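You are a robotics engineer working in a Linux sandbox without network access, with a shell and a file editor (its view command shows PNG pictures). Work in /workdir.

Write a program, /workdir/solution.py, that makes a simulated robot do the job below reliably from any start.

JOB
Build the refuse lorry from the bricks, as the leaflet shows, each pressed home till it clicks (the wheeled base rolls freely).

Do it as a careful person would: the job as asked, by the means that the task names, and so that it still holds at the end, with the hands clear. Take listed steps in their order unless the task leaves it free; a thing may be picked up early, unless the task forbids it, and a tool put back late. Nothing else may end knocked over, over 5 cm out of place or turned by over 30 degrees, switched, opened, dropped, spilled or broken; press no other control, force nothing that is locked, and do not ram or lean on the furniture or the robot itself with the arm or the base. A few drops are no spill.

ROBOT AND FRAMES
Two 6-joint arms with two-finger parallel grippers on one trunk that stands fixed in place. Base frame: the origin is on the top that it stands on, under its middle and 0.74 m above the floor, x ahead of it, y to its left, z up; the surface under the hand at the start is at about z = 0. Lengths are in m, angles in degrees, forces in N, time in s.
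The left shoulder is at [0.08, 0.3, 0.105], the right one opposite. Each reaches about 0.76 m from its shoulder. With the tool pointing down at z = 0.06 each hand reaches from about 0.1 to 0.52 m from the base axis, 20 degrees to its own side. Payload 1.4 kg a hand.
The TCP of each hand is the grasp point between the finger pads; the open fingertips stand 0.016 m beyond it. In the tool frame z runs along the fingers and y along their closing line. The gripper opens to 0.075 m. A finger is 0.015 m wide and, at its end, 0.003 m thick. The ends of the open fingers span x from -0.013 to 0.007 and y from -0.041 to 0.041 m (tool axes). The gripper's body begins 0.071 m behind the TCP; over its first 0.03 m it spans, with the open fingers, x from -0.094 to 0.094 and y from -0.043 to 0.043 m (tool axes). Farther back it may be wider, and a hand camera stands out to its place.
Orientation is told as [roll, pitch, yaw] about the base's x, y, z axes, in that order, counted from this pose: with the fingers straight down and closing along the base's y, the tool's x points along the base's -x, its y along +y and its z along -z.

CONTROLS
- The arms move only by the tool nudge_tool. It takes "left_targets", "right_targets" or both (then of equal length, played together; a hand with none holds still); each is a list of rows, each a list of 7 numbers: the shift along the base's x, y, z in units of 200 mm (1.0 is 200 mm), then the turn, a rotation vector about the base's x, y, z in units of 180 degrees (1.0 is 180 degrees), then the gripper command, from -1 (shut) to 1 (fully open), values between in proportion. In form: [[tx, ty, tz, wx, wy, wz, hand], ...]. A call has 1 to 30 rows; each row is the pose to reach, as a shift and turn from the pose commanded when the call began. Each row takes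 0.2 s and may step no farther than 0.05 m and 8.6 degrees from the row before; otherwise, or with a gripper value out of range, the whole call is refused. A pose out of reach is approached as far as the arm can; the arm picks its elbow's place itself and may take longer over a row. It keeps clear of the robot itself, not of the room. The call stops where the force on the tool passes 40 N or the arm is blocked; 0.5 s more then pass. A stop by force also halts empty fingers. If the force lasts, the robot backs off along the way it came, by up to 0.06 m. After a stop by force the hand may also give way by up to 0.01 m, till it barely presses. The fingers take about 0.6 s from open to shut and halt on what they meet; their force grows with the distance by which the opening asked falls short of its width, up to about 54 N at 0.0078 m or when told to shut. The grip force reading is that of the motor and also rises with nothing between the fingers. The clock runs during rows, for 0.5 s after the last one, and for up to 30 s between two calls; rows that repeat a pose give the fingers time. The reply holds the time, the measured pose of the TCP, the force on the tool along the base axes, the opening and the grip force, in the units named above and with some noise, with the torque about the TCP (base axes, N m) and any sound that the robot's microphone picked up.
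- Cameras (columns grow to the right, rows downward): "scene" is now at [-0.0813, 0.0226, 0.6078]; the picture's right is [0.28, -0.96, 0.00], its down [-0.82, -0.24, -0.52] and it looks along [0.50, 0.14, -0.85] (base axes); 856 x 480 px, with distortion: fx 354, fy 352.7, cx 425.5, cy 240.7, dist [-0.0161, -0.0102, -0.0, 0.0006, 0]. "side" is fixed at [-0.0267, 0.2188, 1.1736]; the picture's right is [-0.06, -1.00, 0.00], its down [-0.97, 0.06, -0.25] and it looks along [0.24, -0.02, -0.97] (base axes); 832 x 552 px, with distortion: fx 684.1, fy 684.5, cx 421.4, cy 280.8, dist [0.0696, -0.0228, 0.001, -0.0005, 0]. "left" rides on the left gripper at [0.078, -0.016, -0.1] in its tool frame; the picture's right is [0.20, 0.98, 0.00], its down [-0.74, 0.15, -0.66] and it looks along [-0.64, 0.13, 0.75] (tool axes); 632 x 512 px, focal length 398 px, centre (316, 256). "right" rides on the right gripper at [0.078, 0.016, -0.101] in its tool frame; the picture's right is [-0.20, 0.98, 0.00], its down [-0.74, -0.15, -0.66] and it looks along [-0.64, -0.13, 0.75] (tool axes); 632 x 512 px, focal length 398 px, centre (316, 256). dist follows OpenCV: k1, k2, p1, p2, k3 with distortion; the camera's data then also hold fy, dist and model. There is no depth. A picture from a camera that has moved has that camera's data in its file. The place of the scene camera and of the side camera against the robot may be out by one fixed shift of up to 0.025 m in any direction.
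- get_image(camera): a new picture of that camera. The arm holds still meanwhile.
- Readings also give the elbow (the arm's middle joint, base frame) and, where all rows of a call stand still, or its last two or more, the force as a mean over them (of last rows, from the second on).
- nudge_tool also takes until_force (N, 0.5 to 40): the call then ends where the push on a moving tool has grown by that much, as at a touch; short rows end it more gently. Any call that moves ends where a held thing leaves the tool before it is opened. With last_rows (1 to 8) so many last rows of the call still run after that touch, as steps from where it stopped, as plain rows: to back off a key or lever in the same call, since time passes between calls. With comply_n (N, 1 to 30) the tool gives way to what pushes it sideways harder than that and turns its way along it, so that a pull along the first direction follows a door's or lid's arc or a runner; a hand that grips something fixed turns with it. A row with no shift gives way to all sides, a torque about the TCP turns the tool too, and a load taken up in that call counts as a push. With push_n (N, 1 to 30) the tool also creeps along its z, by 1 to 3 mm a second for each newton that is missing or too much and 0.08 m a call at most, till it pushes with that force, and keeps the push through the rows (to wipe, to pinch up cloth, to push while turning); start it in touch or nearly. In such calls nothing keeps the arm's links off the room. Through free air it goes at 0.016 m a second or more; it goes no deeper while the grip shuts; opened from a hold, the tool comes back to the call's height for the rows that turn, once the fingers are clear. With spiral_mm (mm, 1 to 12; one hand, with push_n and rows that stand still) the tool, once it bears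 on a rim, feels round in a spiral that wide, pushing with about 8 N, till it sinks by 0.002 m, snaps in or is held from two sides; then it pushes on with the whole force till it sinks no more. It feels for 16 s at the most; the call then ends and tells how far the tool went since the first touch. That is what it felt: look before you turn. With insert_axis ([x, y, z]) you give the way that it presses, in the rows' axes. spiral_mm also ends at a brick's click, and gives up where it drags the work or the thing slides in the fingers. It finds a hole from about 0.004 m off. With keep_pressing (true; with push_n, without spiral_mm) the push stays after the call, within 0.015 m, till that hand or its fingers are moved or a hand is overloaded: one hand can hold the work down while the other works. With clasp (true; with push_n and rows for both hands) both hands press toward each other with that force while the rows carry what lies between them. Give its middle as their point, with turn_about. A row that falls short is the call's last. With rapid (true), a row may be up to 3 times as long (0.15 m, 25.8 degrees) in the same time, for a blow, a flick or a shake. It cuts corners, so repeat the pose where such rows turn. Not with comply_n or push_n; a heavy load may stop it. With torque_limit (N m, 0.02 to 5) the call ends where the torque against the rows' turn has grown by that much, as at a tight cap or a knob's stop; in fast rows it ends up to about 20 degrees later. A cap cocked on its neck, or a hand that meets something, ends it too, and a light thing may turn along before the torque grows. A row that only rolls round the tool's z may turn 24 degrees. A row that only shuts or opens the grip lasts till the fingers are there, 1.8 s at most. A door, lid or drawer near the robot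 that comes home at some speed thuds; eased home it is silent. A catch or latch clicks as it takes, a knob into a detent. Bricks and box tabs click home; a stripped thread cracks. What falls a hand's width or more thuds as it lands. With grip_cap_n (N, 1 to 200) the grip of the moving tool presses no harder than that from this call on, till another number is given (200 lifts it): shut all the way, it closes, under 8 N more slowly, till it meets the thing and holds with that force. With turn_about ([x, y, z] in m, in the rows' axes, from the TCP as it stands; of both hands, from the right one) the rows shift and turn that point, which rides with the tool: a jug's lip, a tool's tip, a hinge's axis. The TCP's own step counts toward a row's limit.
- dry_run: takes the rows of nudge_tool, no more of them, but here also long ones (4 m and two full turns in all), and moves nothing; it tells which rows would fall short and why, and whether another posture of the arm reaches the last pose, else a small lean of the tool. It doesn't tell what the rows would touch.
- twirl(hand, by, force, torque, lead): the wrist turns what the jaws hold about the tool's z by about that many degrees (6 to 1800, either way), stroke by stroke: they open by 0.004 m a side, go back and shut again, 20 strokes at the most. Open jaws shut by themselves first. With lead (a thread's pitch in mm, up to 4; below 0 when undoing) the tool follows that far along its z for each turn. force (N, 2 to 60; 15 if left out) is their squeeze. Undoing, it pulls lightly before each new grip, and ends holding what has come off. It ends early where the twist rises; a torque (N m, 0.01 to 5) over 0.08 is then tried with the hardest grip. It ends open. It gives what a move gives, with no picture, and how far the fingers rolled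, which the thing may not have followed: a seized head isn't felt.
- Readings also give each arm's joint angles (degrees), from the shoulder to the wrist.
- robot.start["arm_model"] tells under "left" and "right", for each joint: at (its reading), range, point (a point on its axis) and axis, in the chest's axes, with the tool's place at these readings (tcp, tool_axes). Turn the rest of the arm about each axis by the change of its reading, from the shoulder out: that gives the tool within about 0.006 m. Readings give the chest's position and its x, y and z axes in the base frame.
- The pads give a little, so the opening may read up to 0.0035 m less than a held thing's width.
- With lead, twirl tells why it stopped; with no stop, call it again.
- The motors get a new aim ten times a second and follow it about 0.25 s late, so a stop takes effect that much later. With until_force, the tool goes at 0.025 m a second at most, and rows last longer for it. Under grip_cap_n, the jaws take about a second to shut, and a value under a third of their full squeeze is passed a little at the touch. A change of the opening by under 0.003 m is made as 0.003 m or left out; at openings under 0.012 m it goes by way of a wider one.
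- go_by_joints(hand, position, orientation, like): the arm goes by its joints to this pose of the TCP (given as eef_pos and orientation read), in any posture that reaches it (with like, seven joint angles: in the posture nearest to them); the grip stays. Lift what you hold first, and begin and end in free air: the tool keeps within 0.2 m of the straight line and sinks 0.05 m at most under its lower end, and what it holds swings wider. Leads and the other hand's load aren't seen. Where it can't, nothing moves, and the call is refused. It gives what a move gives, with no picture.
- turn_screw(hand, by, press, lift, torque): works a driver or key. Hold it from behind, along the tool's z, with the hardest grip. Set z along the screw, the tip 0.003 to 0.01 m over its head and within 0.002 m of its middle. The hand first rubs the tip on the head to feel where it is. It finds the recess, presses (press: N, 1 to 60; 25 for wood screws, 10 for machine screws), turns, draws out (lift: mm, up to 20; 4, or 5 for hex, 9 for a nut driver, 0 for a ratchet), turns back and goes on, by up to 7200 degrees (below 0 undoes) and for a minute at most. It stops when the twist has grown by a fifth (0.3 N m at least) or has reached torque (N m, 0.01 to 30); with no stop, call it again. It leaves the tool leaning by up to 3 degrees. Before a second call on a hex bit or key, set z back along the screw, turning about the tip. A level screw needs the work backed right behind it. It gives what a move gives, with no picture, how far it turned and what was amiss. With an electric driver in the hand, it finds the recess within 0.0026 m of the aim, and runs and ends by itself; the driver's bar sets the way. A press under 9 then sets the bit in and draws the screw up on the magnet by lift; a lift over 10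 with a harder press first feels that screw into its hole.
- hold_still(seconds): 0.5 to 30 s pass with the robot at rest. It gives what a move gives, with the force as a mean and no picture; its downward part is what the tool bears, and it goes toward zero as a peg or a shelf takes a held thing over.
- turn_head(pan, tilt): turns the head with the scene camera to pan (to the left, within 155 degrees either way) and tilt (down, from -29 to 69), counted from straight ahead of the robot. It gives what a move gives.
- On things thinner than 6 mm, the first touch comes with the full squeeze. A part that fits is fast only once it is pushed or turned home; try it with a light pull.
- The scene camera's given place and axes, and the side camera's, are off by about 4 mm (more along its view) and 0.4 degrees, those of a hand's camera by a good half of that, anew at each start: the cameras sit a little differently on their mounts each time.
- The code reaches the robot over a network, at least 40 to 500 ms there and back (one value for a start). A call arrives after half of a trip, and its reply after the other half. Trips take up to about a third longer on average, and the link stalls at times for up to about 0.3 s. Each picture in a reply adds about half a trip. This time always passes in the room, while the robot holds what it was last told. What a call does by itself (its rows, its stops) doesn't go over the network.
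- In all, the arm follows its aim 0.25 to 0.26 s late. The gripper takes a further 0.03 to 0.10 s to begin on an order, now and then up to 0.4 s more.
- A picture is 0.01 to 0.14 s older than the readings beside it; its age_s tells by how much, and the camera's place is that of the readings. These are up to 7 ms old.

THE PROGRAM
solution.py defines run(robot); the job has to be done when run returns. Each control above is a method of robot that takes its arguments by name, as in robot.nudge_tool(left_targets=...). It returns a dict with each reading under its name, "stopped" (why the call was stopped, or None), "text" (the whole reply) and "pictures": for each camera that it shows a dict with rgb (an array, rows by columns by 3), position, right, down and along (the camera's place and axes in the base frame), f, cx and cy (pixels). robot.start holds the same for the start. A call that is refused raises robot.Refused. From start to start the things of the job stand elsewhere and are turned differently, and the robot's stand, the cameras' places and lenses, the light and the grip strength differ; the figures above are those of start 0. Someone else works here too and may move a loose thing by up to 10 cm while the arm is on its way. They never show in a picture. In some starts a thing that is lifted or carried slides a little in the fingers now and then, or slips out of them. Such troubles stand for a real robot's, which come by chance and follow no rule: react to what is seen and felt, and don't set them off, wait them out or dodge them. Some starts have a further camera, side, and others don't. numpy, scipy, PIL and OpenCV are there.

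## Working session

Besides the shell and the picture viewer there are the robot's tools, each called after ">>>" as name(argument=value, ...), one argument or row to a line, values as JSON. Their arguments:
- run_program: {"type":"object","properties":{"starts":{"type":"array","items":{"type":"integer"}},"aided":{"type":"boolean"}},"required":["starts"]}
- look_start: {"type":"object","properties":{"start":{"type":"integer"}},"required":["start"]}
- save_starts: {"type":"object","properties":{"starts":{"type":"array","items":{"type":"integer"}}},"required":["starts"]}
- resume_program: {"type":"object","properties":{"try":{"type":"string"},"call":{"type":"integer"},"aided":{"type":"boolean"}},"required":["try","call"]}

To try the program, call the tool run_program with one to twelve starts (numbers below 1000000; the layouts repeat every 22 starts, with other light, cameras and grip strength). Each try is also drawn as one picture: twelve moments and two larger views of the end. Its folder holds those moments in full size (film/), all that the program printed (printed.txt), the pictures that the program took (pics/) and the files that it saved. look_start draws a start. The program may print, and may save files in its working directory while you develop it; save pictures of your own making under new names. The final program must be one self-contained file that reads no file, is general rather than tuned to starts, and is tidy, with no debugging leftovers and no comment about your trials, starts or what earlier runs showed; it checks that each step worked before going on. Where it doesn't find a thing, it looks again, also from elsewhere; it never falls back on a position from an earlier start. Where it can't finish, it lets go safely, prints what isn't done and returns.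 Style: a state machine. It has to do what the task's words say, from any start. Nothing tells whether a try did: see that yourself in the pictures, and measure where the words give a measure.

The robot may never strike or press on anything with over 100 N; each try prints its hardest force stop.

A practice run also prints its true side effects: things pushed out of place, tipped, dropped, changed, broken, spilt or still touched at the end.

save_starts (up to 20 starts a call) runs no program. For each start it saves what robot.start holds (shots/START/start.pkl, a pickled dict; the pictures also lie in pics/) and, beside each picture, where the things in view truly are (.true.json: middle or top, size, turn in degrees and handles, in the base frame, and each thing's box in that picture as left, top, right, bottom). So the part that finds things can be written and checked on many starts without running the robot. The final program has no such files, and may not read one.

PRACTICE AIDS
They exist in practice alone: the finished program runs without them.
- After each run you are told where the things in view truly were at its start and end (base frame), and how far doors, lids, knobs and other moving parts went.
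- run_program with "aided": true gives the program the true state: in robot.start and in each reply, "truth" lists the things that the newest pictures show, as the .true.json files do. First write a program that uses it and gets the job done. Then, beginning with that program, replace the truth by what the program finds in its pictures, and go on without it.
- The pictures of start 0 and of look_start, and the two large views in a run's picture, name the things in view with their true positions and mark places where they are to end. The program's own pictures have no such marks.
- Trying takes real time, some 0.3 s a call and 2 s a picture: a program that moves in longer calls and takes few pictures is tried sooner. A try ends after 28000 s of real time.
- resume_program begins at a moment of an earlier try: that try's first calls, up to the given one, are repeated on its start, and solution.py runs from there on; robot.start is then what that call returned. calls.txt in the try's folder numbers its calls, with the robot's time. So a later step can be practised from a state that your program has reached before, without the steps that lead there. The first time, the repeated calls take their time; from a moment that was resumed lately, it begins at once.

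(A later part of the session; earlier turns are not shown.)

```bash
cd /workdir; cat dev/src/46_world.py; cat dev/src/60_search.py
```

```text
# ---------------------------------------------------------------- the things on the table

class Thing:
    """A part, or the lorry, that rests on the table; rest is its pose over its spot there."""

    LOOSE = np.array([30 * MM, 30 * MM, 20 * DEG])

    def __init__(self, estimate, kind, place, rest=np.eye(4)):
        self.estimate, self.kind, self.shape, self.rest = estimate, kind, kind.shape, rest
        self.last_seen = 0
        self.put(place, self.LOOSE)

    def spot(self):
        return flat(*self.estimate.mean[self.index])

    def place(self):
        return self.spot() @ self.rest

    def middle(self):
        return self.spot()[:3, 3]

    def lean(self):
        return np.arccos(np.clip(self.rest[2, 2], -1, 1))

    def upright(self):
        return self.lean() < 5 * DEG

    def top(self):
        return apply(self.rest, self.shape.corners())[:, 2].max()

    def put(self, place, spread):
        """Notes that the thing now lies about at this place."""
        self.anchor = flat_terms(place @ inv(self.rest))
        self.index = self.estimate.add(self.anchor, np.diag(np.square(spread)))

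    def slopes(self):
        """How its three numbers move it in its own frame."""
        S = np.zeros((6, 3))
        S[:2, :2], S[5, 2] = rz(-self.estimate.mean[self.index[2]])[:2, :2], 1
        return adjoint(inv(self.rest)) @ S

    def bulk(self, spot=None):
        groups = [self.shape.corners()]
        if self.kind is BASE:
            groups = [BASE.shape.corners(), groups[0][np.abs(groups[0][:, 1]) < BASE.width / 2]]
        return [box_round(corners).moved(self.place() if spot is None else spot @ self.rest) for corners in groups]


def freedom(rest, roam):
    """The covariance, in its own frame, of a thing that may have slid by about roam and turned to match."""
    A = adjoint(inv(rest))
    return A @ np.diag(np.square([roam, roam, 0, 0, 0, roam / 0.06])) @ A.T


class World:
    """What is known of the table: where the things are, and which spots still need a look."""

    RANGE, WARY = 0.37, 12 * MM

    def __init__(self):
        self.estimate, self.things, self.room, self.looks = Filter(), [], None, 0
        self.stock = Counter([BASE] + [slot.kind for slot in LEAFLET])
        self.base_found, self.lost_lorry, self.fallen = False, None, Counter()
        self.wary = self.WARY
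        self.clicks, self.glimpses = 0, []
        xs, ys = np.arange(-0.2, 0.85, 0.015), np.arange(-1.05, 1.05, 0.015)
        self.cells = np.array([(x, y, 0.0) for x in xs for y in ys])
        self.unseen = np.zeros(len(self.cells))

    def listen(self, reply):
        """Counts the parts that are home: each clicks as it gets there, and pops if it comes up again."""
        heard = " ".join(line for line in reply.get("text", "").splitlines() if line.startswith("heard"))
        self.clicks += heard.count("click") - heard.count("pop")

    def foretell(self, view, thing):
        """A thing's pose in the camera's frame, the unknowns that it hangs on, their slopes, and its noise."""
        view.camera = view.calibration.tool(view.q, view.slack) @ view.calibration.mount()
        seen = inv(view.camera) @ thing.place()
        slopes, noise = view.calibration.effects(view.q, view.slack, seen)
        # The swing's slope is taken at a fixed point, or the filter would think it can tell the swing's offset.
        lever = thing.anchor - view.calibration.stated_foot
        slopes[:, 0] = thing.slopes() @ [lever[1], -lever[0], -1]
        return seen, np.r_[view.calibration.index, thing.index], np.c_[slopes, thing.slopes()], noise

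    def screens(self, view, thing):
        return [solid.moved(inv(view.camera)) for other in self.things
                if other is not thing and np.linalg.norm(other.middle() - thing.middle()) < 0.15
                for solid in other.bulk()]

    def find(self, view, thing, roam=5 * MM, strain=0.0, sway=0.0):
        """Fits a known thing near where it is thought to be.

        Strain allows for an arm that bends under load, and sway for a turn about the thing's length.
        """
        seen, index, slopes, noise = self.foretell(view, thing)
        spread = self.estimate.spread(index, slopes) + noise + freedom(thing.rest, roam)
        spread += np.diag(np.square([strain] * 3 + [strain / 0.12] * 3))
        spread[3, 3] += sway ** 2
        screens = self.screens(view, thing)
        reach = 2 * np.sqrt(np.trace(spread[:3, :3])) * view.focal / seen[2, 3]
        count = int(np.sqrt(np.trace(spread[3:, 3:])) / (3 * DEG))
        turns = [inv(thing.rest) @ flat(0, 0, i * 5 * DEG) @ thing.rest for i in range(-count, count + 1)]
        _, start = max((view.slide(thing.shape, seen @ turn, reach, screens) for turn in turns), key=lambda s: s[0])
        return view.fit(thing.shape, start, seen, spread, screens)

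    def off_by_a_stud(self, view, shape, fit, screens=()):
        """Rows of studs look alike: tries the fits one stud away, and goes on while one is better."""
        loose = np.diag(np.square([3 * MM] * 3 + [1 * DEG] * 3))
        for _ in range(3):
            starts = [fit.seen @ shift(x * PITCH, y * PITCH) for x, y in ((1, 0), (-1, 0), (0, 1), (0, -1))]
            rival = max((view.fit(shape, start, start, loose, screens, (3, 2)) for start in starts), key=lambda f: f.score)
            if rival.score <= fit.score:
                break
            fit = rival
        return fit

    def absorb(self, view, thing, fit):
        """Learns from a sight. One that is out of line is put down to the thing having moved, then to the arm."""
        for attempt in range(5):
            seen, index, slopes, noise = self.foretell(view, thing)
            spread = self.estimate.spread(index, slopes) + noise * 4 ** max(attempt - 1, 0)
            deviation = np.linalg.solve(fit.information + np.linalg.inv(spread), fit.pull(seen))
            if deviation @ np.linalg.solve(spread, deviation) < 30:
                break
            if attempt == 0:
                thing.put(view.camera @ fit.seen, Thing.LOOSE)
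            elif fit.score > 0.75 and fit.count > 150:
                self.estimate.loosen(view.calibration.index, Calibration.DRIFT * 15)
        self.estimate.update(index, slopes, spread, fit.information, fit.pull(seen))
        self.foretell(view, thing)
        thing.last_seen = self.looks

    def survey(self, view):
        """Brings the map up to date with a picture from a hand's camera."""
        self.looks += 1
        self.estimate.loosen(view.calibration.index, Calibration.DRIFT)
        explained = np.zeros((view.height, view.width), bool)
        for thing in sorted(self.things, key=lambda thing: np.linalg.norm(thing.middle() - view.camera[:3, 3])):
            explained |= self.revisit(view, thing)
        pixels = np.dstack(np.meshgrid(np.arange(2, view.width, 4), np.arange(2, view.height, 4)))
        ground = view.on_level(pixels)
        near = np.linalg.norm(ground - view.camera[:3, 3], axis=2) < self.RANGE + 0.1
        usable = (near & self.room.is_open(ground, 2 * MM)).repeat(4, 0).repeat(4, 1)[:view.height, :view.width]
        usable &= view.unscreened
        colours = ("green", "orange", "blue", "yellow", "plain")
        for blob in self.blobs(view, np.any([view.colours[colour] for colour in colours], axis=0) & usable & ~explained):
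            explained |= self.recapture(view, blob, usable & ~explained)
        for colour in colours:
            for blob in self.blobs(view, view.colours[colour] & usable & ~explained):
                explained |= self.recognise(view, blob, colour, usable & ~explained)
        self.drop_surplus()
        looked = view.sample(view.unscreened, self.cells) & (
            np.linalg.norm(self.cells - view.camera[:3, 3], axis=1) < self.RANGE)
        settled = view.sample(explained | ~grown(~view.colours["table"] & ~explained, 2), self.cells)
        self.unseen[looked] *= np.where(settled[looked], 0.0, 0.5)
        for kind, point, look in self.glimpses:
            if look == self.looks and kind in self.missing():
                self.unseen[np.linalg.norm(self.cells - point, axis=1) < 25 * MM] = 3.0

    def revisit(self, view, thing):
        """Confirms a known thing, or forgets it if its place is bare. Returns the pixels that it explains."""
        seen = self.foretell(view, thing)[0]
        if seen[2, 3] < 0.05:
            return False
        mask = view.silhouette(apply(seen, thing.shape.corners()))
        shown = mask & view.unscreened
        if shown.sum() < 100 or np.linalg.norm(seen[:3, 3]) > self.RANGE:
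            return grown(mask, 8)
        fit = self.find(view, thing)
        if thing.kind is BASE and fit.share > 0.6:
            fit = self.off_by_a_stud(view, thing.shape, fit, self.screens(view, thing))
        if fit.score > thing.kind.good_score and fit.share > 0.45:
            self.absorb(view, thing, fit)
            return grown(view.silhouette(apply(fit.seen, thing.shape.corners())), 4)
        whole = shown.sum() > 0.6 * cv2.contourArea(view.outline(apply(seen, thing.shape.corners())))
        if not whole or thing.kind is BASE and fit.score > 0.42:
            return grown(mask, 4)
        thing.last_seen = -1
        if thing.kind is BASE or view.colours["table"][shown].mean() > 0.7:
            self.forget(thing)
        return False

    def recapture(self, view, blob, usable):
        """Takes the lost lorry back into the map if a blob of all colours shows it. Returns its pixels."""
        lorry = self.lost_lorry
        if lorry is None or blob.sum() < 4000:
            return False
        fit = self.guess(view, blob, usable, lorry.shape, np.eye(4), lorry.anchor[2] + np.arange(-88, 89, 4) * DEG, 2)
        fit = self.off_by_a_stud(view, lorry.shape, fit)
        if fit.score < BASE.good_score or fit.share < 0.35:
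            return False
        lorry.put(view.camera @ fit.seen, Thing.LOOSE)
        self.absorb(view, lorry, fit)
        self.things = [thing for thing in self.things if lorry.bulk()[0].distance(thing.middle() + 3 * MM * UP) > 0]
        self.things.append(lorry)
        self.lost_lorry = None
        return grown(view.silhouette(apply(fit.seen, lorry.shape.corners())), 4)

    def forget(self, thing):
        if thing in self.things:
            self.things.remove(thing)
        if thing.kind is BASE and self.base_found:
            self.lost_lorry = thing
        self.doubt(thing.middle(), 0.14)

    def lose(self, thing):
        """Forgets a thing that may have tumbled."""
        self.forget(thing)
        self.fallen[thing.kind] += thing.kind is not BASE

    def floor(self):
        """The height above which a hand is clear of whatever is not in the map."""
        return 50 * MM if self.lost_lorry is None else self.lost_lorry.top() + 14 * MM

    def doubt(self, point, radius):
        near = np.linalg.norm((self.cells - point)[:, :2], axis=1) < radius
        self.unseen[near & self.room.is_open(self.cells, 8 * MM)] = 1.0

    @staticmethod
    def blobs(view, mask):
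        mask = cv2.morphologyEx(mask.astype(np.uint8), cv2.MORPH_CLOSE, np.ones((5, 5)))
        count, labels, stats, middles = cv2.connectedComponentsWithStats(
            cv2.morphologyEx(mask, cv2.MORPH_OPEN, np.ones((5, 5))))
        for label in range(1, count):
            distance = np.linalg.norm(view.on_level(middles[label]) - view.camera[:3, 3])
            if distance < World.RANGE and stats[label, cv2.CC_STAT_AREA] * (distance / view.focal) ** 2 > 3e-4:
                yield labels == label

    def recognise(self, view, blob, colour, usable):
        """Tries each kind of that colour on a blob and takes the best into the map. Returns its pixels."""
        colour = view.shade(blob) if colour == "plain" else colour
        kinds = [kind for kind in KINDS if kind.colour == colour and self.stock[kind] and not (kind is BASE and self.base_found)]
        guesses = [(self.guess(view, blob, usable, kind.shape, rest, kind.turns(rest)), kind, rest)
                   for kind in kinds for rest in [np.eye(4)] + (kind.tumbles() if self.fallen[kind] else [])]
        if not guesses:
            return False
        fit, kind, rest = max(guesses, key=lambda guess: guess[0].evidence())
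        if kind is BASE:
            fit = self.off_by_a_stud(view, kind.shape, fit)
        sure = fit.score > (0.65 if fit.share > 0.75 else 0.8) and fit.share > (0.75 if kind is BASE else 0.55)
        if not (sure or self.often_glimpsed(kind, view, fit)):
            return False
        thing = Thing(self.estimate, kind, view.camera @ fit.seen, rest)
        self.absorb(view, thing, fit)
        self.things = [other for other in self.things
                       if other.kind is BASE or np.linalg.norm(other.middle() - thing.middle()) > 0.025]
        self.things.append(thing)
        return grown(view.silhouette(apply(fit.seen, kind.shape.corners())), 4)

    def often_glimpsed(self, kind, view, fit):
        """A doubtful sight of a missing thing calls for a closer look; the third that agrees is believed."""
        if fit.score < 0.53 or fit.share < (0.75 if kind is BASE else 0.5) or kind not in self.missing():
            return False
        point = (view.camera @ fit.seen)[:3, 3]
        self.glimpses.append((kind, point, self.looks))
        agreeing = [other is kind and np.linalg.norm(known - point) < 15 * MM for other, known, _ in self.glimpses]
        return sum(agreeing) % 3 == 0

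    def guess(self, view, blob, usable, shape, rest, turns, effort=1):
        """The best fit of a shape to a blob, starting from the turns and places at which their outlines agree."""
        corners = shape.corners()
        corners = corners[ConvexHull(corners).vertices]
        level = apply(rest, corners)[:, 2].max() / 2
        blob, usable = (mask[::4, ::4].astype(np.uint8) for mask in (blob, usable))

        def drawn(seen):
            return cv2.fillConvexPoly(np.zeros_like(blob), view.outline(apply(seen, corners)), 1, shift=2) & usable

        def middle(mask):
            moments = cv2.moments(mask)
            return view.on_level(4 * np.array([moments["m10"], moments["m01"]]) / moments["m00"], level)

        def overlap(seen):
            mask = drawn(seen)
            return np.count_nonzero(mask & blob) / np.count_nonzero(mask | blob)

        poses, target = [], middle(blob)
        for turn in turns:
            seen = inv(view.camera) @ flat(*target[:2], turn) @ rest
            for _ in range(3 * effort):
                mask = drawn(seen)
                if mask.any():
                    seen = inv(view.camera) @ shift(*target - middle(mask)) @ view.camera @ seen
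            poses.append(seen)
        overlaps = np.array([overlap(seen) for seen in poses])
        chosen = [poses[i] for i in np.argsort(-overlaps)[:12 * effort] if overlaps[i] > max(0.45, overlaps.max() - 0.12)]
        starts = sorted(((*view.slide(shape, seen, 12 * effort ** 2), seen) for seen in chosen), key=lambda s: -s[0])
        fits = [Fit(poses[0])]
        for _, start, seen in starts[:3 * effort]:
            slopes, noise = view.calibration.effects(view.q, view.slack, seen)
            spread = self.estimate.spread(view.calibration.index, slopes) + noise + freedom(rest, 20 * MM)
            fits.append(view.fit(shape, start, seen, spread))
        return max((fit for fit in fits if fit.count == 0 or overlap(fit.seen) > 0.5), key=Fit.evidence)

    def drop_surplus(self):
        """Where a kind is in the map too often, one has been moved: the one seen longest ago goes."""
        for kind in KINDS:
            found = sorted((thing for thing in self.things if thing.kind is kind), key=lambda thing: -thing.last_seen)
            for thing in found[self.stock[kind]:]:
                self.things.remove(thing)

    def missing(self):
        return [kind for kind in KINDS if sum(thing.kind is kind for thing in self.things) < self.stock[kind]]


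# ---------------------------------------------------------------- searching the table

class Scout:
    """Picks, for one arm, the poses from which its camera sees most of what still needs a look."""

    STANCES = [(0.22, 0.13, 15), (0.27, 0.15, -5), (0.36, 0.16, -12), (0.46, 0.15, -20), (0.55, 0.14, -30)]

    def __init__(self, arm):
        self.arm, self.world = arm, arm.world
        poses = [pose(rz(swing * DEG) @ ry(pitch * DEG) @ rx(roll * DEG) @ rz(twist * DEG) @ DOWN,
                      arm.foot * [1, 1, 0] + rz(swing * DEG) @ [out, 0, high])
                 for swing in range(-120, 121, 15) for out, high, pitch in self.STANCES
                 for twist, roll in ((-90, -10), (-45, 10), (0, 0), (45, -10), (90, 10))]
        self.stances = [q for q in map(arm.solve, poses) if q is not None]
        self.visited = []

    def covers(self, q, cells):
        camera = self.arm.calibration.tool(q) @ self.arm.calibration.mount()
        local = apply(inv(camera), cells)
        across, down = np.abs(local[:, 0]) / local[:, 2], local[:, 1] / local[:, 2]
        framed = (across < 0.62) & (down > -0.48) & ((down < -0.15) | (across < 0.13) & (down < 0.2))
        return framed & (local[:, 2] > 0) & (np.linalg.norm(local, axis=1) < min(World.RANGE - 0.04, 2.2 * camera[2, 3]))

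    def aimed(self, cells, weights):
        """Readings, drawn by chance, from which the camera looks right at one of these cells."""
        arm, chance, found = self.arm, np.random.default_rng(self.world.looks), []
        for cell in chance.choice(cells, 600, p=weights / weights.sum()):
            pitch, roll, twist = chance.uniform((-65, -45, -112), (45, 45, 112)) * DEG
            R = rz(bearing(cell - arm.foot)) @ ry(pitch) @ rx(roll) @ rz(twist) @ DOWN
            sight = apply(arm.calibration.mount(), unit(np.array([0, -0.3, 1])) * chance.uniform(0.22, 0.32))
            T = pose(R, cell - R @ sight)
            if T[2, 3] > 0.09:
                found.append(arm.solve(T))
        return [q for q in found if q is not None]

    def best(self):
        """The gain and the readings of the most telling pose that is free: a stance or, once these run low, any."""
        arm, wanted = self.arm, self.world.unseen > 0.01
        cells, weights = self.world.cells[wanted], self.world.unseen[wanted]
        if not len(cells):
            return 0.0, None
        own = np.linalg.norm(cells - arm.foot, axis=1) < np.linalg.norm(cells - arm.other.foot, axis=1) + 0.1
        weights = weights * np.where(own, 1.0, 0.1)
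        best = self.best_of(self.stances, cells, weights)
        if best[0] < 10:
            best = self.best_of(self.stances + self.aimed(cells, weights), cells, weights)
        return best

    def best_of(self, readings, cells, weights):
        arm = self.arm
        gains = np.array([weights[self.covers(q, cells)].sum() for q in readings])
        gains /= 1 + np.abs((readings - arm.q) * [1, 1, 1, 0.3, 0.3, 0.3]).sum(1) / 3
        for q in self.visited:
            gains *= np.where(np.abs(readings - q).max(1) < 12 * DEG, 0.2, 1.0)
        balls, obstacles = arm.balls(), arm.obstacles(15 * MM)
        return next(((gains[i], readings[i]) for i in np.argsort(-gains)
                     if arm.clearance(readings[i], balls, obstacles) > 5 * MM), (0.0, None))

    def visit(self, q):
        self.visited.append(q)
        self.arm.other.park()
        if self.arm.reaches(q):
            self.world.survey(self.arm.look())
```

```bash
cd /workdir; cat dev/src/70_plans.py
```

```text
# ---------------------------------------------------------------- planning where to grip and where to put down

class Grasp:
    """A pose of the tool over a thing's spot on the table; rest is how the thing is to lie when it is set down.

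    With no width it is the pose in which the shut fingers press on the thing's top.
    """

    def __init__(self, tool, width, tips, rest, true=False):
        self.tool, self.width, self.tips, self.rest, self.true = tool, width, tips, rest, true
        self.opening = min(width + 16 * MM, OPENING) if width else 0.0


def off_middle(kind):
    """How far from a part's middle it is held for building, away from the camera's side.

    A slim part is held clear of its neighbour. One that goes over an axle is held inside it, lest the lorry tip.
    """
    if kind.width < 20 * MM:
        return 1 * MM
    return -3.5 * MM * any(slot.kind is kind and slot.over_axle and kind.form != "round" for slot in LEAFLET)


def grasps(thing):
    """The ways to grip a thing, the plainest first. The true ones serve for building."""
    kind, found = thing.kind, []
    size = np.abs(thing.rest[:3, :3]) @ [kind.length, kind.width, kind.height]
    if kind.form == "round":
        size = np.minimum(size, kind.length)
    for quarter, tilt, offset in itertools.product(range(4), range(-48, 49, 8), (0, -1, 1)):
        free, width = size[:2] if quarter % 2 == 0 else size[1::-1]
        by_ends = width > kind.length - 1 * MM
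        tips = 9 * MM if size[2] > 10 * MM and (by_ends or kind is not SLOPE) else 1.5 * MM
        along = offset * (free / 2 - 8 * MM)
        if kind is BASE:
            tips, along = max(19 * MM, thing.top() - 70 * MM), offset * 10 * MM
        elif by_ends and thing.upright() and (offset == tilt == 0 or kind.width < 20 * MM):
            along = off_middle(kind)
        across_studs = abs(thing.rest[1 - quarter % 2, 2]) > 0.1
        if width < OPENING - 8 * MM and not across_studs and (offset == 0 or free > 20 * MM and kind is not BEACON):
            tip = (along, 0, tips + 7 * MM * abs(np.sin(tilt * DEG)))
            tool = flat(0, 0, quarter * np.pi / 2) @ pose(ry(tilt * DEG) @ DOWN, tip) @ shift(z=-TIP)
            true = by_ends and tilt == offset == 0 and thing.upright()
            found.append((abs(tilt) / 16 + 2 * abs(offset) + 0.4 * (not by_ends), Grasp(tool, width, tips, thing.rest, true)))
    return [grasp for _, grasp in sorted(found, key=lambda pair: pair[0])]


def next_grasps(thing):
    """The grasps that bring a part on: those for building or, if it has tumbled, those that turn it toward upright."""
    if thing.upright():
        return [grasp for grasp in grasps(thing) if grasp.true]
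    found, lean = [], thing.lean()
    target = 90 * DEG if lean > 100 * DEG else 0.0
    for short, grasp, way in itertools.product((0, 10 * DEG), grasps(thing), (-1, 1)):
        turn = exp6(np.r_[0, 0, 0, grasp.tool[:3, 1] * way * (lean - target - short)])
        rest = thing.kind.resting((turn @ thing.rest)[:3, :3])
        balls = hand_balls(grasp.opening, "left")
        heights = apply(rest @ inv(thing.rest) @ grasp.tool, balls[:, :3])[:, 2] - balls[:, 3]
        if abs(rest[2, 2] - np.cos(target + short)) < 0.01 and abs(rest[2, 0]) < 0.8 and heights.min() > 0:
            found.append(Grasp(grasp.tool, grasp.width, grasp.tips, rest))
    return found


def touches(thing, arm):
    """The ways to press the shut fingers on a thing's top, the plainest first."""
    found, spot = [], thing.spot()
    corners = np.array([(x, y, 16) for x in (-7, 7) for y in (-3, 3)]) * MM
    for pitch, roll, twist in itertools.product((30, 15, 0, -15, -30, -44, -57), range(-40, 41, 20), range(-110, 111, 55)):
        R = rz(bearing(spot[:3, 3] - arm.foot)) @ ry(pitch * DEG) @ rx(roll * DEG) @ rz(twist * DEG) @ DOWN
        tips = corners @ R.T
        lowest = np.average(tips, axis=0, weights=np.exp(-tips[:, 2] / (2 * MM)))
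        tool = inv(spot) @ pose(R, spot[:3, 3] + thing.top() * UP - [*lowest[:2], tips[:, 2].min()])
        found.append((abs(pitch) + abs(roll) + abs(twist) / 10, Grasp(tool, 0.0, thing.top(), thing.rest)))
    return [grasp for _, grasp in sorted(found, key=lambda pair: pair[0])]


def rise_over(thing, grasp):
    return max(60 * MM, thing.top() + 20 * MM - grasp.tips)


class Errand:
    """An arm is to take a thing by a grasp and bring it to a spot on the table or, with none, into the lorry."""

    def __init__(self, arm, thing, grasp, spot=None):
        self.arm, self.thing, self.grasp, self.spot = arm, thing, grasp, spot
        self.aim = None


class Planner:
    """Works out errands from the map."""

    ELBOW_ROOM = 35 * MM

    def __init__(self, world, builder):
        self.world, self.builder = world, builder
        self.site = None
        self.failures = []

    def failed_before(self, arm, T):
        return any(side == arm.side and np.abs(T - known)[:3, :3].max() < 0.1
                   and np.abs(T - known)[:3, 3].max() < 12 * MM for side, known in self.failures)

    def usable(self, arm, thing, candidates, spot=None, margin=3 * MM):
        """Those of the candidate grasps that an arm can come down to, with the thing at its own spot or another."""
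        spot = thing.spot() if spot is None else spot
        if np.linalg.norm(spot[:3, 3] - arm.foot) > 0.8:
            return
        obstacles = arm.obstacles(margin, [thing])
        for grasp in candidates:
            T = spot @ grasp.tool
            if not self.failed_before(arm, T) and arm.hover_for(
                    T, rise_over(thing, grasp), arm.balls(grasp.opening), obstacles) is not None:
                yield grasp

    @staticmethod
    def put_pose(arm, load, grasp, spot):
        """The tool's pose that rests a load at a spot or, where the fingertips stick out below it, just over it."""
        T = spot @ grasp.rest @ inv(load.seat)
        return shift(z=max(-arm.lowest(T, hand_balls(grasp.opening, arm.side)), 0)) @ T

    def can_put(self, arm, load, grasp, spot, obstacles):
        T = self.put_pose(arm, load, grasp, spot)
        return not self.failed_before(arm, T) and arm.hover_for(
            T, rise_over(load.thing, grasp), arm.balls(grasp.opening, load), obstacles) is not None

    def free_spots(self, arm, thing, for_builder):
        """Spots on the table with room round them, those that suit the arms best first."""
        cells = self.world.cells[self.world.room.is_open(self.world.cells, 50 * MM)]
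        others = [solid for other in self.world.things if other is not thing for solid in other.bulk()]
        lorry = box((-0.064, -0.047, 0), (0.064, 0.047, 0.1)).moved(self.site)
        room = Obstacles((others, 0), ([lorry], self.ELBOW_ROOM)).distance(cells + 3 * MM * UP)
        room -= np.hypot(thing.kind.length, thing.kind.width) / 2
        reaches = [np.linalg.norm((cells - user.foot)[:, :2], axis=1) for user in (arm, self.builder)]
        cost = np.abs(reaches[0] - 0.32) + np.abs(reaches[1] - 0.32) * (2 if for_builder else 0.3)
        cost += 3 * np.maximum(0.03 - room, 0) + 0.2 * np.linalg.norm(cells - thing.middle(), axis=1)
        cost += np.maximum(0.18 - np.linalg.norm(cells - self.site[:3, 3], axis=1), 0)
        allowed = (room > 4 * MM) & (reaches[0] > 0.2) & (reaches[0] < 0.6)
        if for_builder:
            allowed &= (reaches[1] > 0.2) & (reaches[1] < 0.44)
        chosen = []
        for cell in cells[allowed][np.argsort(cost[allowed])]:
            if len(chosen) < 25 and all(np.linalg.norm(cell - other) > 25 * MM for other in chosen):
                chosen.append(cell)
        return chosen

    def spot_for(self, arm, load, grasp, for_builder):
        """Where an arm can put a load down; if it is for the builder, so that he can take it on from there."""
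        obstacles, wanted = arm.obstacles(8 * MM, [load.thing]), next_grasps(load.thing)[:12] if for_builder else []
        heading = bearing((grasp.rest @ inv(load.seat))[:3, 1])
        for cell in self.free_spots(arm, load.thing, for_builder):
            for twist in (0, -30, 30, -60, 60, -90, 90):
                spot = flat(*cell[:2], bearing(cell - arm.foot) + (90 + twist) * DEG - heading)
                if self.can_put(arm, load, grasp, spot, obstacles) and (
                        not for_builder or any(self.usable(self.builder, load.thing, wanted, spot, 8 * MM))):
                    return spot
        return None

    def arms_for(self, thing):
        return sorted((self.builder, self.builder.other), key=lambda arm: np.linalg.norm(thing.middle() - arm.foot))

    def carry(self, thing, arms, candidates, for_builder):
        """An errand that brings a thing to a free spot."""
        for arm in arms:
            for grasp in itertools.islice(self.usable(arm, thing, candidates), 4):
                spot = self.spot_for(arm, Load(thing, inv(grasp.tool) @ thing.rest), grasp, for_builder)
                if spot is not None:
                    return Errand(arm, thing, grasp, spot)
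        return None

    def first_errand(self, things, *choices):
        """The first errand that one of these ways finds for one of these things: at ease, or else in cramped room."""
        for ways in choices:
            for wary, way, thing in itertools.product((World.WARY, 0.0), ways, things):
                self.world.wary = wary
                errand = way(thing)
                if errand is not None:
                    return errand
        return None

    def fetch(self, kind):
        """The next errand on the way to having a part of this kind in the builder's hand."""
        things = sorted((thing for thing in self.world.things if thing.kind is kind),
                        key=lambda thing: np.linalg.norm(thing.middle() - self.site[:3, 3]))
        errand = self.first_errand(things, (self.pick, self.ferry), (self.put_aside,), (self.drag,), (self.make_room,))
        if errand is None:
            self.failures.clear()
            raise Trouble(f"no hand can get at the {kind.name}")
        return errand

    def pick(self, thing):
        if not thing.upright():
            return self.carry(thing, [self.builder], next_grasps(thing), False)
        return next((Errand(self.builder, thing, grasp) for grasp in self.usable(self.builder, thing, next_grasps(thing))), None)

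    def ferry(self, thing):
        return self.carry(thing, self.arms_for(thing), grasps(thing), True)

    def put_aside(self, thing):
        return self.carry(thing, self.arms_for(thing), grasps(thing), False)

    def drag(self, thing):
        """An errand that draws a thing, which is too far or too hemmed in to be gripped, toward the open table."""
        room, here = self.world.room, thing.spot()
        fixed = Obstacles((room.fixtures + room.plates + room.mast, 0))
        loose = Obstacles(([solid for other in self.world.things if other is not thing for solid in other.bulk()], 0))

        def ease(point):
            reach = min(np.linalg.norm((point - foot)[:2]) for foot in room.feet)
            return min(fixed.distance(point[None] + 5 * MM * UP)[0], 0.15) - 2 * max(reach - 0.5, 0)

        def is_free(way):
            body = apply(thing.place(), thing.shape.points[::8]) * [1, 1, 0] + 3 * MM * UP
            rooms = [np.minimum(fixed.distance(body + way * share), loose.distance(body + way * share)).min()
                     for share in np.linspace(0, 1, 6)]
            return min(rooms[1:]) > min(rooms[0] - 1 * MM, 8 * MM) and room.on_table(body + way).all()

        # A tall, slim part would topple if it were drawn broadside.
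        slim = thing.upright() and thing.kind.width < thing.kind.height
        turns = (-12, 0, 12, 168, 180, 192) if slim else range(0, 360, 20)
        ways = [here[:3, :3] @ rz(turn * DEG) @ [length, 0, 0] for turn in turns for length in (0.04, 0.08)]
        ways = [way for way in sorted(ways, key=lambda way: -ease(here[:3, 3] + way))
                if ease(here[:3, 3] + way) > ease(here[:3, 3]) + 8 * MM and is_free(way)]
        for arm in self.arms_for(thing):
            candidates = list(itertools.islice(self.usable(arm, thing, touches(thing, arm)), 20))
            for way in ways:
                halfway = self.usable(arm, thing, candidates, shift(*way / 2) @ here)
                for grasp in self.usable(arm, thing, halfway, shift(*way) @ here):
                    return Errand(arm, thing, grasp, shift(*way) @ here)
        return None

    def make_room(self, thing):
        """An errand that takes away one of a thing's neighbours."""
        others = [(np.linalg.norm(other.middle() - thing.middle()), other) for other in self.world.things
                  if other is not thing and other.kind is not BASE]
        errands = (self.put_aside(other) for distance, other in sorted(others, key=lambda pair: pair[0]) if distance < 0.12)
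        return next((errand for errand in errands if errand is not None), None)

    # The building site.

    def facing(self, spot):
        """How far a lorry at this spot is from standing broadside to the builder."""
        return wrap(flat_terms(spot)[2] - bearing(spot[:3, 3] - self.builder.foot) + np.pi / 2)

    def serves(self, spot, slots, margin):
        """Whether the builder can bring the parts to these slots of a lorry at this spot."""
        arm, room = self.builder, self.world.room
        obstacles = Obstacles((room.fixtures, room.doubt + margin), (room.mast, 20 * MM + margin))
        balls = arm.balls(OPENING)
        for slot in slots:
            seat = inv(pose(rz(np.pi / 2) @ DOWN, (0, 0, 8 * MM + TIP)))
            for turn in (0, np.pi) if slot.kind is SLOPE else (0,):
                T = spot @ slot.pose_for(seat) @ flat(0, 0, turn) @ inv(seat)
                high = arm.eased(shift(z=max(15 * MM, (0.145 if slot.step > 7 else 0.1) - T[2, 3])) @ T)
                for q in (arm.solve(T), arm.solve(shift(z=10 * MM) @ T, 1.5 * DEG + margin * 4), arm.solve(high)):
                    if q is None or arm.clearance(q, balls, obstacles, 0) < 15 * MM + margin:
                        return False
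        return True

    def in_the_way(self, spot):
        ground = box((-0.064, -0.047, -1), (0.064, 0.047, 1)).moved(spot)
        return [thing for thing in self.world.things if thing.kind is not BASE
                and ground.distance(thing.bulk()[0].corners).min() < self.ELBOW_ROOM]

    def choose_site(self, lorry, slots):
        """The spot where the lorry is best built: broadside to the builder, with few things to clear away."""
        foot, here = self.builder.foot, lorry.spot()
        spots = [flat(*(foot + rz(swing * DEG) @ [reach, 0, 0])[:2], (swing - 90 + askew) * DEG)
                 for swing in range(-90, 91, 6) for reach in (0.28, 0.3, 0.32, 0.34) for askew in (0, -12, 12)]
        corners = BASE.shape.corners()
        spots = [spot for spot in spots if self.world.room.is_open(apply(spot, corners), 30 * MM).all()]

        def cost(spot):
            return (len(self.in_the_way(spot)) + abs(self.facing(spot)) + 10 * abs(np.linalg.norm((spot[:3, 3] - foot)[:2]) - 0.31)
                    + 2 * np.linalg.norm(spot[:3, 3] - here[:3, 3]) + 8 * max(0.2 - abs(spot[1, 3]), 0))

        ranked = sorted([(cost(spot) + 1, spot) for spot in spots]
                        + [(cost(here), here)] * bool(abs(self.facing(here)) < 20 * DEG), key=lambda pair: pair[0])
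        for margin, (_, spot) in itertools.product((10 * MM, 3 * MM, -3 * MM), ranked):
            if self.serves(spot, slots, margin) and (spot is here or self.shift_lorry(lorry, spot) is not None):
                return spot
        raise Trouble("there is no place to build the lorry")

    def shift_lorry(self, lorry, spot):
        obstacles = self.builder.obstacles(5 * MM, [lorry] + self.in_the_way(spot))
        turns = (0, np.pi) if lorry.shape is BASE.shape else (0,)
        for grasp, turn in itertools.product(itertools.islice(self.usable(self.builder, lorry, grasps(lorry)), 6), turns):
            if self.can_put(self.builder, Load(lorry, inv(grasp.tool)), grasp, spot @ flat(0, 0, turn), obstacles):
                return Errand(self.builder, lorry, grasp, spot @ flat(0, 0, turn))
        return None
```

```bash
cd /workdir; sed -n 110,560p dev/src/80_job.py
```

```text
        return self.reach

    def spots_to_tamp(self):
        """While a click is lacking, the open spots are tamped in turn: once, and twice more on the complete lorry."""
        self.excused = min(self.excused, max(self.unheard(), 0))
        if self.unheard() <= self.excused:
            self.spots = None
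        elif self.spots is None:
            self.spots = self.open_spots() * (1 if self.to_do else 2)
        elif not self.spots:
            self.spots, self.excused = None, self.unheard()
        return self.spots

    def prepare_site(self):
        planner = self.planner
        if planner.site is None:
            planner.site = planner.choose_site(self.lorry, self.to_do)
        for thing in planner.in_the_way(planner.site):
            self.errand = planner.first_errand([thing], (planner.put_aside,))
            if self.errand is not None:
                return self.reach
        miss = flat_terms(inv(planner.site) @ self.lorry.spot())
        if np.hypot(*miss[:2]) < 15 * MM and abs(miss[2]) < 10 * DEG:
            self.site_ready = True
            return self.decide
        self.errand = planner.shift_lorry(self.lorry, planner.site)
        if self.errand is None:
            planner.site = None
            raise Trouble("the lorry can't be brought to its site")
        return self.reach

    # Taking a thing and putting it down.

    def hover_pose(self):
        arm, thing, grasp = self.errand.arm, self.errand.thing, self.errand.grasp
        hover = arm.hover_for(thing.spot() @ grasp.tool, rise_over(thing, grasp), arm.balls(grasp.opening),
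                              arm.obstacles(1 * MM, [thing]))
        if hover is None:
            raise Trouble(f"the way to the {thing.kind.name} is no longer free")
        return hover

    def confirm(self, arm, thing):
        """Looks again to make sure that the thing is still there, and tells how far off it was."""
        before = thing.middle()
        self.world.survey(arm.look())
        if thing not in self.world.things or thing.last_seen != self.world.looks:
            self.world.lose(thing)
            raise Trouble(f"the {thing.kind.name} is not where it was")
        return np.linalg.norm(thing.middle() - before)

    def reach(self):
        arm, thing, grasp = self.errand.arm, self.errand.thing, self.errand.grasp
        arm.other.park()
        arm.ask_gap(grasp.opening)
        hover = self.hover_pose()
        self.errand.aim = thing.spot() @ grasp.tool
        arm.travel(arm.readings(hover), arm.line(hover, shift(z=-4 * MM) @ self.errand.aim, 0.015))
        if self.confirm(arm, thing) > 15 * MM:
            return self.decide
        return self.descend if grasp.width else self.drag

    def drag(self):
        """Presses the shut fingers lightly on the thing, a little behind its middle, and draws it along the table."""
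        arm, thing, grasp, spot = self.errand.arm, self.errand.thing, self.errand.grasp, self.errand.spot
        way = spot[:3, 3] - thing.middle()
        self.planner.failures.append((arm.side, self.errand.aim))
        start = shift(*unit(way) * -3 * MM) @ thing.spot() @ grasp.tool
        end = shift(*way) @ start
        path = arm.line(arm.tool(), start, 0.008)
        arm.follow(path)
        note("touch", show(inv(start) @ arm.tool()), arm.force)
        arm.follow(path[-1:] * 4 + arm.line(start, end, 0.005), press=3.0)
        note("dragged", show(inv(end) @ arm.tool()), arm.force)
        thing.put(shift(*way) @ thing.place(), Thing.LOOSE / 3)
        arm.rise(50 * MM)
        note("off by", self.confirm(arm, thing))
        return self.decide

    def descend(self):
        """Stops just over the thing for a last look and a trim, then puts the fingers down beside it."""
        arm, thing, grasp = self.errand.arm, self.errand.thing, self.errand.grasp
        hover, goal = self.hover_pose(), thing.spot() @ grasp.tool
        back = (hover - goal)[:3, 3] / rise_over(thing, grasp)
        poised = shift(*back * (thing.top() + 6 * MM - grasp.tips))
        arm.glide(poised @ goal, 0.008)
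        if self.confirm(arm, thing) > 8 * MM:
            arm.glide(hover)
            return self.decide
        goal = thing.spot() @ grasp.tool
        note("poised", show(inv(poised @ goal) @ arm.tool()))
        for _ in range(3):
            aside = log6(inv(poised @ goal) @ arm.tool())[1]
            if abs(aside) < 1.5 * MM:
                break
            arm.flick(arm.correction(arm.tool(), arm.tool() @ shift(y=-aside))[1:])
        bent = (arm.q - arm.readings(poised @ goal)) * [1, 0, 0, 0, 1, 1]
        note("trimmed", show(inv(poised @ goal) @ arm.tool()))
        low = shift(z=-3 * MM if grasp.tips < 3 * MM else 0) @ goal
        arm.follow([q + bent for q in arm.line(poised @ goal, low, 0.005)])
        note("down", show(inv(goal) @ arm.tool()), arm.force)
        if (arm.tool() - goal)[2, 3] > (2.2 * MM if grasp.tips < 3 * MM else 5 * MM):
            raise Trouble(f"the fingers did not get down beside the {thing.kind.name}")
        return self.grip

    def grip(self):
        arm, thing, grasp = self.errand.arm, self.errand.thing, self.errand.grasp
        hover = self.hover_pose()
        arm.set_gap(0)
        if abs(arm.gap + 1.5 * MM - grasp.width) > 2.5 * MM:
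            raise Trouble(f"the fingers closed to {arm.gap / MM:.0f} mm on the {thing.kind.name}")
        low, seat = arm.tool()[2, 3], inv(arm.tool()) @ thing.place()
        seat[1, 3] = 0
        try:
            arm.glide(hover, 0.012)
        except Trouble:
            if arm.tool()[2, 3] < low + 20 * MM:
                self.snags += 1
                raise Trouble(f"the {thing.kind.name} is stuck fast")
            arm.settle()
        arm.load, self.errand.aim, self.snags = Load(thing, seat), None, 0
        self.world.things.remove(thing)
        fit = arm.look().load
        note("held", arm.gap, round(fit.score, 2), show(grasp.tool @ arm.load.seat @ inv(thing.rest)))
        if fit.score < 0.45:
            raise Trouble(f"the {thing.kind.name} does not show in the hand")
        return self.bring if self.errand.spot is None else self.put_down

    def put_down(self):
        arm, thing, grasp, spot = self.errand.arm, self.errand.thing, self.errand.grasp, self.errand.spot

        def way():
            goal = self.planner.put_pose(arm, arm.load, grasp, spot)
            hover = arm.hover_for(goal, rise_over(thing, grasp), arm.balls(grasp.opening), arm.obstacles(3 * MM))
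            if hover is None:
                raise Trouble(f"there is no room for the {thing.kind.name}")
            return goal, hover

        goal, hover = way()
        self.errand.aim = goal
        arm.travel(arm.readings(hover), arm.line(hover, shift(z=-4 * MM) @ goal, 0.015))
        self.world.survey(arm.look())
        goal, hover = way()
        near = between(goal, hover, 0.25)
        arm.follow(arm.line(arm.tool(), near, 0.012) + arm.line(near, shift(z=-2.5 * MM) @ goal, 0.004))
        note("put", show(inv(goal) @ arm.tool()), arm.force)
        if (arm.tool() - goal)[2, 3] > 7 * MM:
            raise Trouble(f"something lies under the {thing.kind.name}")
        place, arm.load = arm.tool() @ arm.load.seat, None
        if grasp.rest is thing.rest:
            thing.put(place, Thing.LOOSE / 10)
            self.world.things.append(thing)
        else:
            self.world.doubt(place[:3, 3], 0.06)
        arm.set_gap(grasp.opening)
        arm.glide(hover)
        self.world.survey(arm.look())
        return self.decide

    # Building a part in.

    def slot_goal(self):
        return self.to_do[0].pose_for(self.errand.arm.load.seat)

    def clear_height(self):
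        return self.lorry.top() + 14 * MM - self.to_do[0].pose[2, 3]

    def tool_at(self, height):
        arm = self.errand.arm
        return arm.eased(self.lorry.place() @ shift(z=height) @ self.slot_goal() @ inv(arm.load.seat))

    def sight_lorry(self, roam=2 * MM, strain=0.0):
        """A picture and the lorry's fit in it; strain allows for an arm that bends under load."""
        arm, world, lorry = self.planner.builder, self.world, self.lorry
        view = arm.look(lorry)
        fit = world.find(view, lorry, roam, strain, 0.7 * DEG)
        if roam > 5 * MM:
            fit = world.off_by_a_stud(view, lorry.shape, fit)
            if fit.score < 0.53:
                world.forget(lorry)
                raise Trouble("the lorry is not where it was")
        if not strain and fit.score > 0.45:
            world.estimate.loosen(lorry.index, Thing.LOOSE / 50)
            world.absorb(view, lorry, fit)
        self.scores = round(fit.score, 2), round(fit.share, 2), *((round(view.load.score, 2), round(view.load.share, 2)) if arm.load else ())
        return view, fit

    def bring(self):
        """Brings the part over its slot, clear above the lorry."""
        arm = self.errand.arm
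        if self.world.lost_lorry is not None:
            raise Trouble("the lorry has gone from its place")
        for attempt in range(4):
            if not arm.load.sits_well():
                raise Trouble(f"the {self.to_do[0].kind.name} sits badly in the fingers")
            goal = arm.readings(self.tool_at(self.clear_height()))
            if attempt == 0:
                arm.travel(goal)
            elif abs(goal - arm.readings(arm.tool()))[0] > 0.45 * DEG:
                arm.follow(joint_path([arm.q, goal]) + [goal])
            else:
                break
            self.sight_lorry(12 * MM)
            note("  over", (arm.readings(self.tool_at(self.clear_height())) - arm.readings(arm.tool())) / DEG, self.scores)
        return self.lower

    def lower(self):
        """Comes down to just over the studs without swinging, the wrist bent a little to keep clear of a neighbour."""
        arm, slot = self.errand.arm, self.to_do[0]
        height = (inv(self.lorry.place()) @ arm.tool() @ arm.load.seat)[2, 3] - slot.pose[2, 3]
        end = self.tool_at(self.HOVER)
        path = [np.r_[arm.q[0], q[1:]] for q in arm.line(self.tool_at(min(height, self.clear_height())), end, 0.007)]
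        aside = shift(*self.lorry.place()[:3, :3] @ slot.open_side() * 4 * MM)
        bend = arm.correction(arm.calibration.tool(path[-1], arm.slack) @ arm.load.seat, aside @ end @ arm.load.seat, path[-1])
        arm.follow([q + np.r_[0, 0, 0, bend[1:]] for q in path[:1] * 3 + path])
        arm.settle()
        return self.align

    def align(self):
        """Steers the part by sight till the shoulder alone will bring it down on its studs."""
        arm, slot = self.errand.arm, self.to_do[0]
        outward, across = self.TRIMS[self.presses % len(self.TRIMS)]
        trim = slot.open_side() * 0.3 * MM + [outward * (np.sign(slot.pose[0, 3]) or 1), across, STUD]
        goal, levers = shift(*trim) @ self.slot_goal(), np.array([0.25, 0.18, 0.044])
        for attempt in range(22):
            view, fit = self.sight_lorry()
            if fit.score < 0.45:
                break
            relative = inv(fit.seen) @ view.load.seen
            change = arm.correction(self.lorry.place() @ relative, self.lorry.place() @ goal)
            miss = np.abs(change[1:] * levers)
            note("  align", change[1:] * levers / MM, "h", round((relative - goal)[2, 3] / MM, 1), show(shift(*-goal[:3, 3]) @ relative @ inv(pose(goal[:3, :3])))[3:5], self.scores)
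            if (relative - goal)[2, 3] < 1.2 * MM:
                arm.lift_a_little(3 * MM)
            elif miss.max() > (0.25 + 0.012 * attempt) * MM:
                arm.flick(change[1:] * (miss > 0.2 * MM))
            else:
                self.stoop = change[0]
                return self.press
        return self.start_over

    def press(self):
        """Sets the part on its studs, leans on it if they have entered, and makes sure by ear or by eye that it is down.

        No picture is taken while the hand leans, since a click would go unheard meanwhile.
        """
        arm, slot, goal = self.errand.arm, self.to_do[0], self.slot_goal()
        self.presses += 1

        def offset():
            view, fit = self.sight_lorry(strain=1 * MM)
            relative = inv(fit.seen) @ view.load.seen
            note("  at", show(shift(*-goal[:3, 3]) @ relative @ inv(pose(goal[:3, :3]))), self.scores)
            return (relative - goal)[:3, 3], rotvec(relative[:3, :3] @ goal[:3, :3].T)[0]

        q = arm.touch_down(self.stoop)
        before, tilt = offset()
        entered = np.array([1.4, 0.8, 3.8 if slot.over_axle else 4.5]) + 0.15 * max(self.presses - 4, 0)
        if (np.abs(before) > entered * MM).any():
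            return self.try_lifting
        point = apply(self.lorry.place(), goal[:3, 3] + slot.camera_side * slot.over_axle * 2.5 * MM)
        try:
            arm.bear_down(q, point, 33, np.clip(1 * DEG - tilt, 1 * DEG, 2.6 * DEG) * slot.kind.length / (4 * PITCH))
            if self.unheard() >= 0:
                note("  rock")
                arm.send([arm.aim + arm.tipping(point) * 1 * DEG] * 5)
        except Trouble:
            arm.settle()
        arm.send([q, arm.q])
        if self.unheard() < 0 or 2 * MM < (before - offset()[0])[2] < 6 * MM:
            return self.release
        return self.try_lifting

    def unheard(self):
        """How many more parts are built in than have clicked."""
        return len(self.built()) - self.world.clicks

    def try_lifting(self):
        """Lifts a part that may not have gone in; if the lorry comes along, it is fast after all."""
        arm, pressed = self.errand.arm, self.errand.arm.q
        arm.lift_a_little(6 * MM)
        view, staying = self.sight_lorry(strain=0.3 * MM)
        seen = view.load.seen @ inv(self.slot_goal())
        spread = np.diag(np.square([1 * MM] * 3 + [1 * DEG] * 3))
        hanging = view.fit(self.lorry.shape, view.slide(self.lorry.shape, seen, 6)[1], seen, spread)
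        fit = max(staying, hanging, key=lambda fit: fit.score)
        rise = (inv(fit.seen) @ seen)[2, 3]
        note("  lifted", round(staying.score, 2), round(hanging.score, 2), round(rise / MM, 1))
        if fit.score < 0.45:
            raise Trouble("the lorry has slipped from under the part")
        if rise < 2.5 * MM:
            arm.follow([pressed] * 3)
            return self.release
        return self.align if self.presses % 4 else self.start_over

    def start_over(self):
        """Takes the part back up, where it is in full view, for a fresh approach or a fresh grip."""
        arm = self.errand.arm
        arm.glide(self.tool_at(self.clear_height()))
        arm.load.reference = None
        self.setbacks += 1
        if self.setbacks % 2 == 0:
            raise Trouble(f"the {self.to_do[0].kind.name} will not go home")
        return self.bring

    def release(self):
        arm = self.errand.arm
        arm.load = None
        self.count_built(len(self.built()) + 1)
        arm.set_gap(self.errand.grasp.opening)
        arm.rise(max(self.lorry.top() + TIP + 16 * MM - arm.tool()[2, 3], 35 * MM))
        return self.inspect

    def built(self):
        return LEAFLET[:len(LEAFLET) - len(self.to_do)]

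    def count_built(self, count):
        """Notes that so many of the leaflet's parts are on the lorry."""
        self.unchecked, self.to_do = count > len(self.built()), LEAFLET[count:]
        self.lorry.shape = lorry_shape(count)
        self.world.stock = Counter([BASE] + [slot.kind for slot in self.to_do])

    def inspect(self):
        """Looks at the part just built in. One that has neither clicked nor shows in its place is looked for."""
        arm, slot, world, lorry = self.planner.builder, self.built()[-1], self.world, self.lorry
        below, snug = lorry_shape(len(self.built()) - 1), np.diag(np.square([0.3 * MM] * 3 + [0.3 * DEG] * 3))
        point = apply(lorry.place(), slot.pose[:3, 3] * [0.6, 0, 1] + slot.kind.height * UP)
        arm.other.park()
        for twist, pitch in itertools.product((0, 30, -30), (-20, -28, -12)):
            q = arm.vantage(point, twist, pitch)
            if q is not None and arm.reaches(q):
                break
        view = arm.look()
        seen = world.find(view, lorry, 8 * MM).seen
        fit = view.fit(below, seen, seen, snug * 9, [solid.moved(seen @ slot.pose) for solid in slot.kind.shape.solids])
        place = fit.seen @ slot.pose
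        part = view.fit(slot.kind.shape, place, place, snug, [solid.moved(fit.seen) for solid in below.solids], (2, 2))
        note("  inspect", round(fit.score, 2), round(part.score, 2), part.count, q is not None)
        if self.unheard() > 0 and fit.score < 0.45:
            world.forget(lorry)
            raise Trouble("the lorry is not where it was")
        world.estimate.loosen(lorry.index, Thing.LOOSE / 10)
        if self.unheard() > 0 and part.score < 0.45:
            self.count_built(len(self.built()) - 1)
            world.fallen[slot.kind] += 1
            world.doubt(lorry.middle(), 0.14)
            raise Trouble(f"the {slot.kind.name} is not in its place")
        self.unchecked = False
        self.setbacks = self.errands = self.presses = 0
        print(f"Step {slot.step}: the {slot.kind.name} is in its place.")
        world.survey(view)
        self.excused *= bool(self.to_do)
        return self.decide

    def open_spots(self):
        """The spots at which the shut fingers can get at the parts built so far, the latest first."""
        solids, balls = self.lorry.shape.solids, self.planner.builder.balls(0.0)

        def is_open(spot):
            fingers = apply(shift(z=5 * MM) @ spot, balls[:, :3])
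            return all(solid.distance(apply(spot, TIP * UP)) > -1 * MM
                       and (solid.distance(fingers) > balls[:, 3] + 2.5 * MM).all() for solid in solids)

        return [spot for slot in self.built()[::-1] for spot in slot.thumb_poses() if is_open(spot)]

    def tamp(self):
        """Presses a spot of the lorry's top with the shut fingertips, which lays the parts under it flat."""
        arm, lorry, spot = self.planner.builder, self.lorry, self.spots.pop(0)

        def tool_at(height):
            return arm.eased(lorry.place() @ shift(z=height) @ spot)

        clear = lorry.top() + TIP + 12 * MM - spot[2, 3]
        arm.other.park()
        arm.ask_gap(0)
        arm.travel(arm.readings(tool_at(clear)))
        self.sight_lorry(8 * MM)
        arm.follow(arm.line(arm.tool(), tool_at(clear), 0.01) + arm.line(tool_at(clear), tool_at(7 * MM), 0.008))
        arm.settle()
        for _ in range(4):
            change = arm.correction(arm.tool() @ shift(z=TIP), tool_at(0) @ shift(z=TIP))
            if np.abs(change[1:3] * [0.25, 0.18]).max() < 1.2 * MM:
                break
            arm.flick(change[1:] * [1, 1, 0])
        note("  tamp", (spot[:3, 3] / MM).round(), show(inv(lorry.place() @ spot) @ arm.tool()), self.scores, self.unheard())
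        try:
            arm.bear_down(arm.touch_down(change[0]), apply(tool_at(0), TIP * UP), 32)
        finally:
            note("  tamped", show(inv(lorry.place() @ spot) @ arm.tool()), self.unheard())
            arm.send([arm.q] * 2)
            arm.rise(clear)
        return self.decide

    # Setbacks and the end.

    def recover(self):
        """Gets the hand clear; a thing that it still holds is put down, one that fell is looked for."""
        if self.errand is None:
            return self.view_room if self.scouts is None else self.search
        arm, thing, grasp = self.errand.arm, self.errand.thing, self.errand.grasp
        if self.errand.aim is not None:
            self.planner.failures.append((arm.side, self.errand.aim))
        arm.settle()
        if arm.load is not None and abs(arm.gap - grasp.width) > 6 * MM:
            print(f"The {thing.kind.name} has fallen.")
            thing.put(arm.tool() @ arm.load.seat, Thing.LOOSE)
            self.world.lose(thing)
            arm.load = None
        if arm.load is None:
            arm.set_gap(grasp.opening)
        if arm.clearance(arm.q, arm.balls(), arm.obstacles(15 * MM)) < -5 * MM:
            arm.rise(max(self.lorry.top() + 14 * MM, 55 * MM) - arm.lowest(arm.tool(), arm.balls()))
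        self.world.survey(arm.look())
        if arm.load is None:
            return self.decide
        self.errand.spot = self.planner.spot_for(arm, arm.load, grasp, False)
        if self.errand.spot is None:
            raise Trouble(f"there is nowhere to put the {thing.kind.name}")
        return self.put_down

    def finish(self):
        for arm in self.arms:
            arm.park()
        self.world.listen(self.robot.hold_still(seconds=10))
        return self.tamp if self.spots_to_tamp() else None

    def give_up(self):
        """Sets down what a hand still holds and gets both hands clear, as far as each step can be made."""
        for arm in self.arms:
            for step in (arm.settle, arm.set_down, arm.park):
                try:
                    step()
                except Exception as trouble:
                    print(f"give_up: {trouble}")
        return None


def run(robot):
    job = Job(robot)
    job.run(job.view_room)
```

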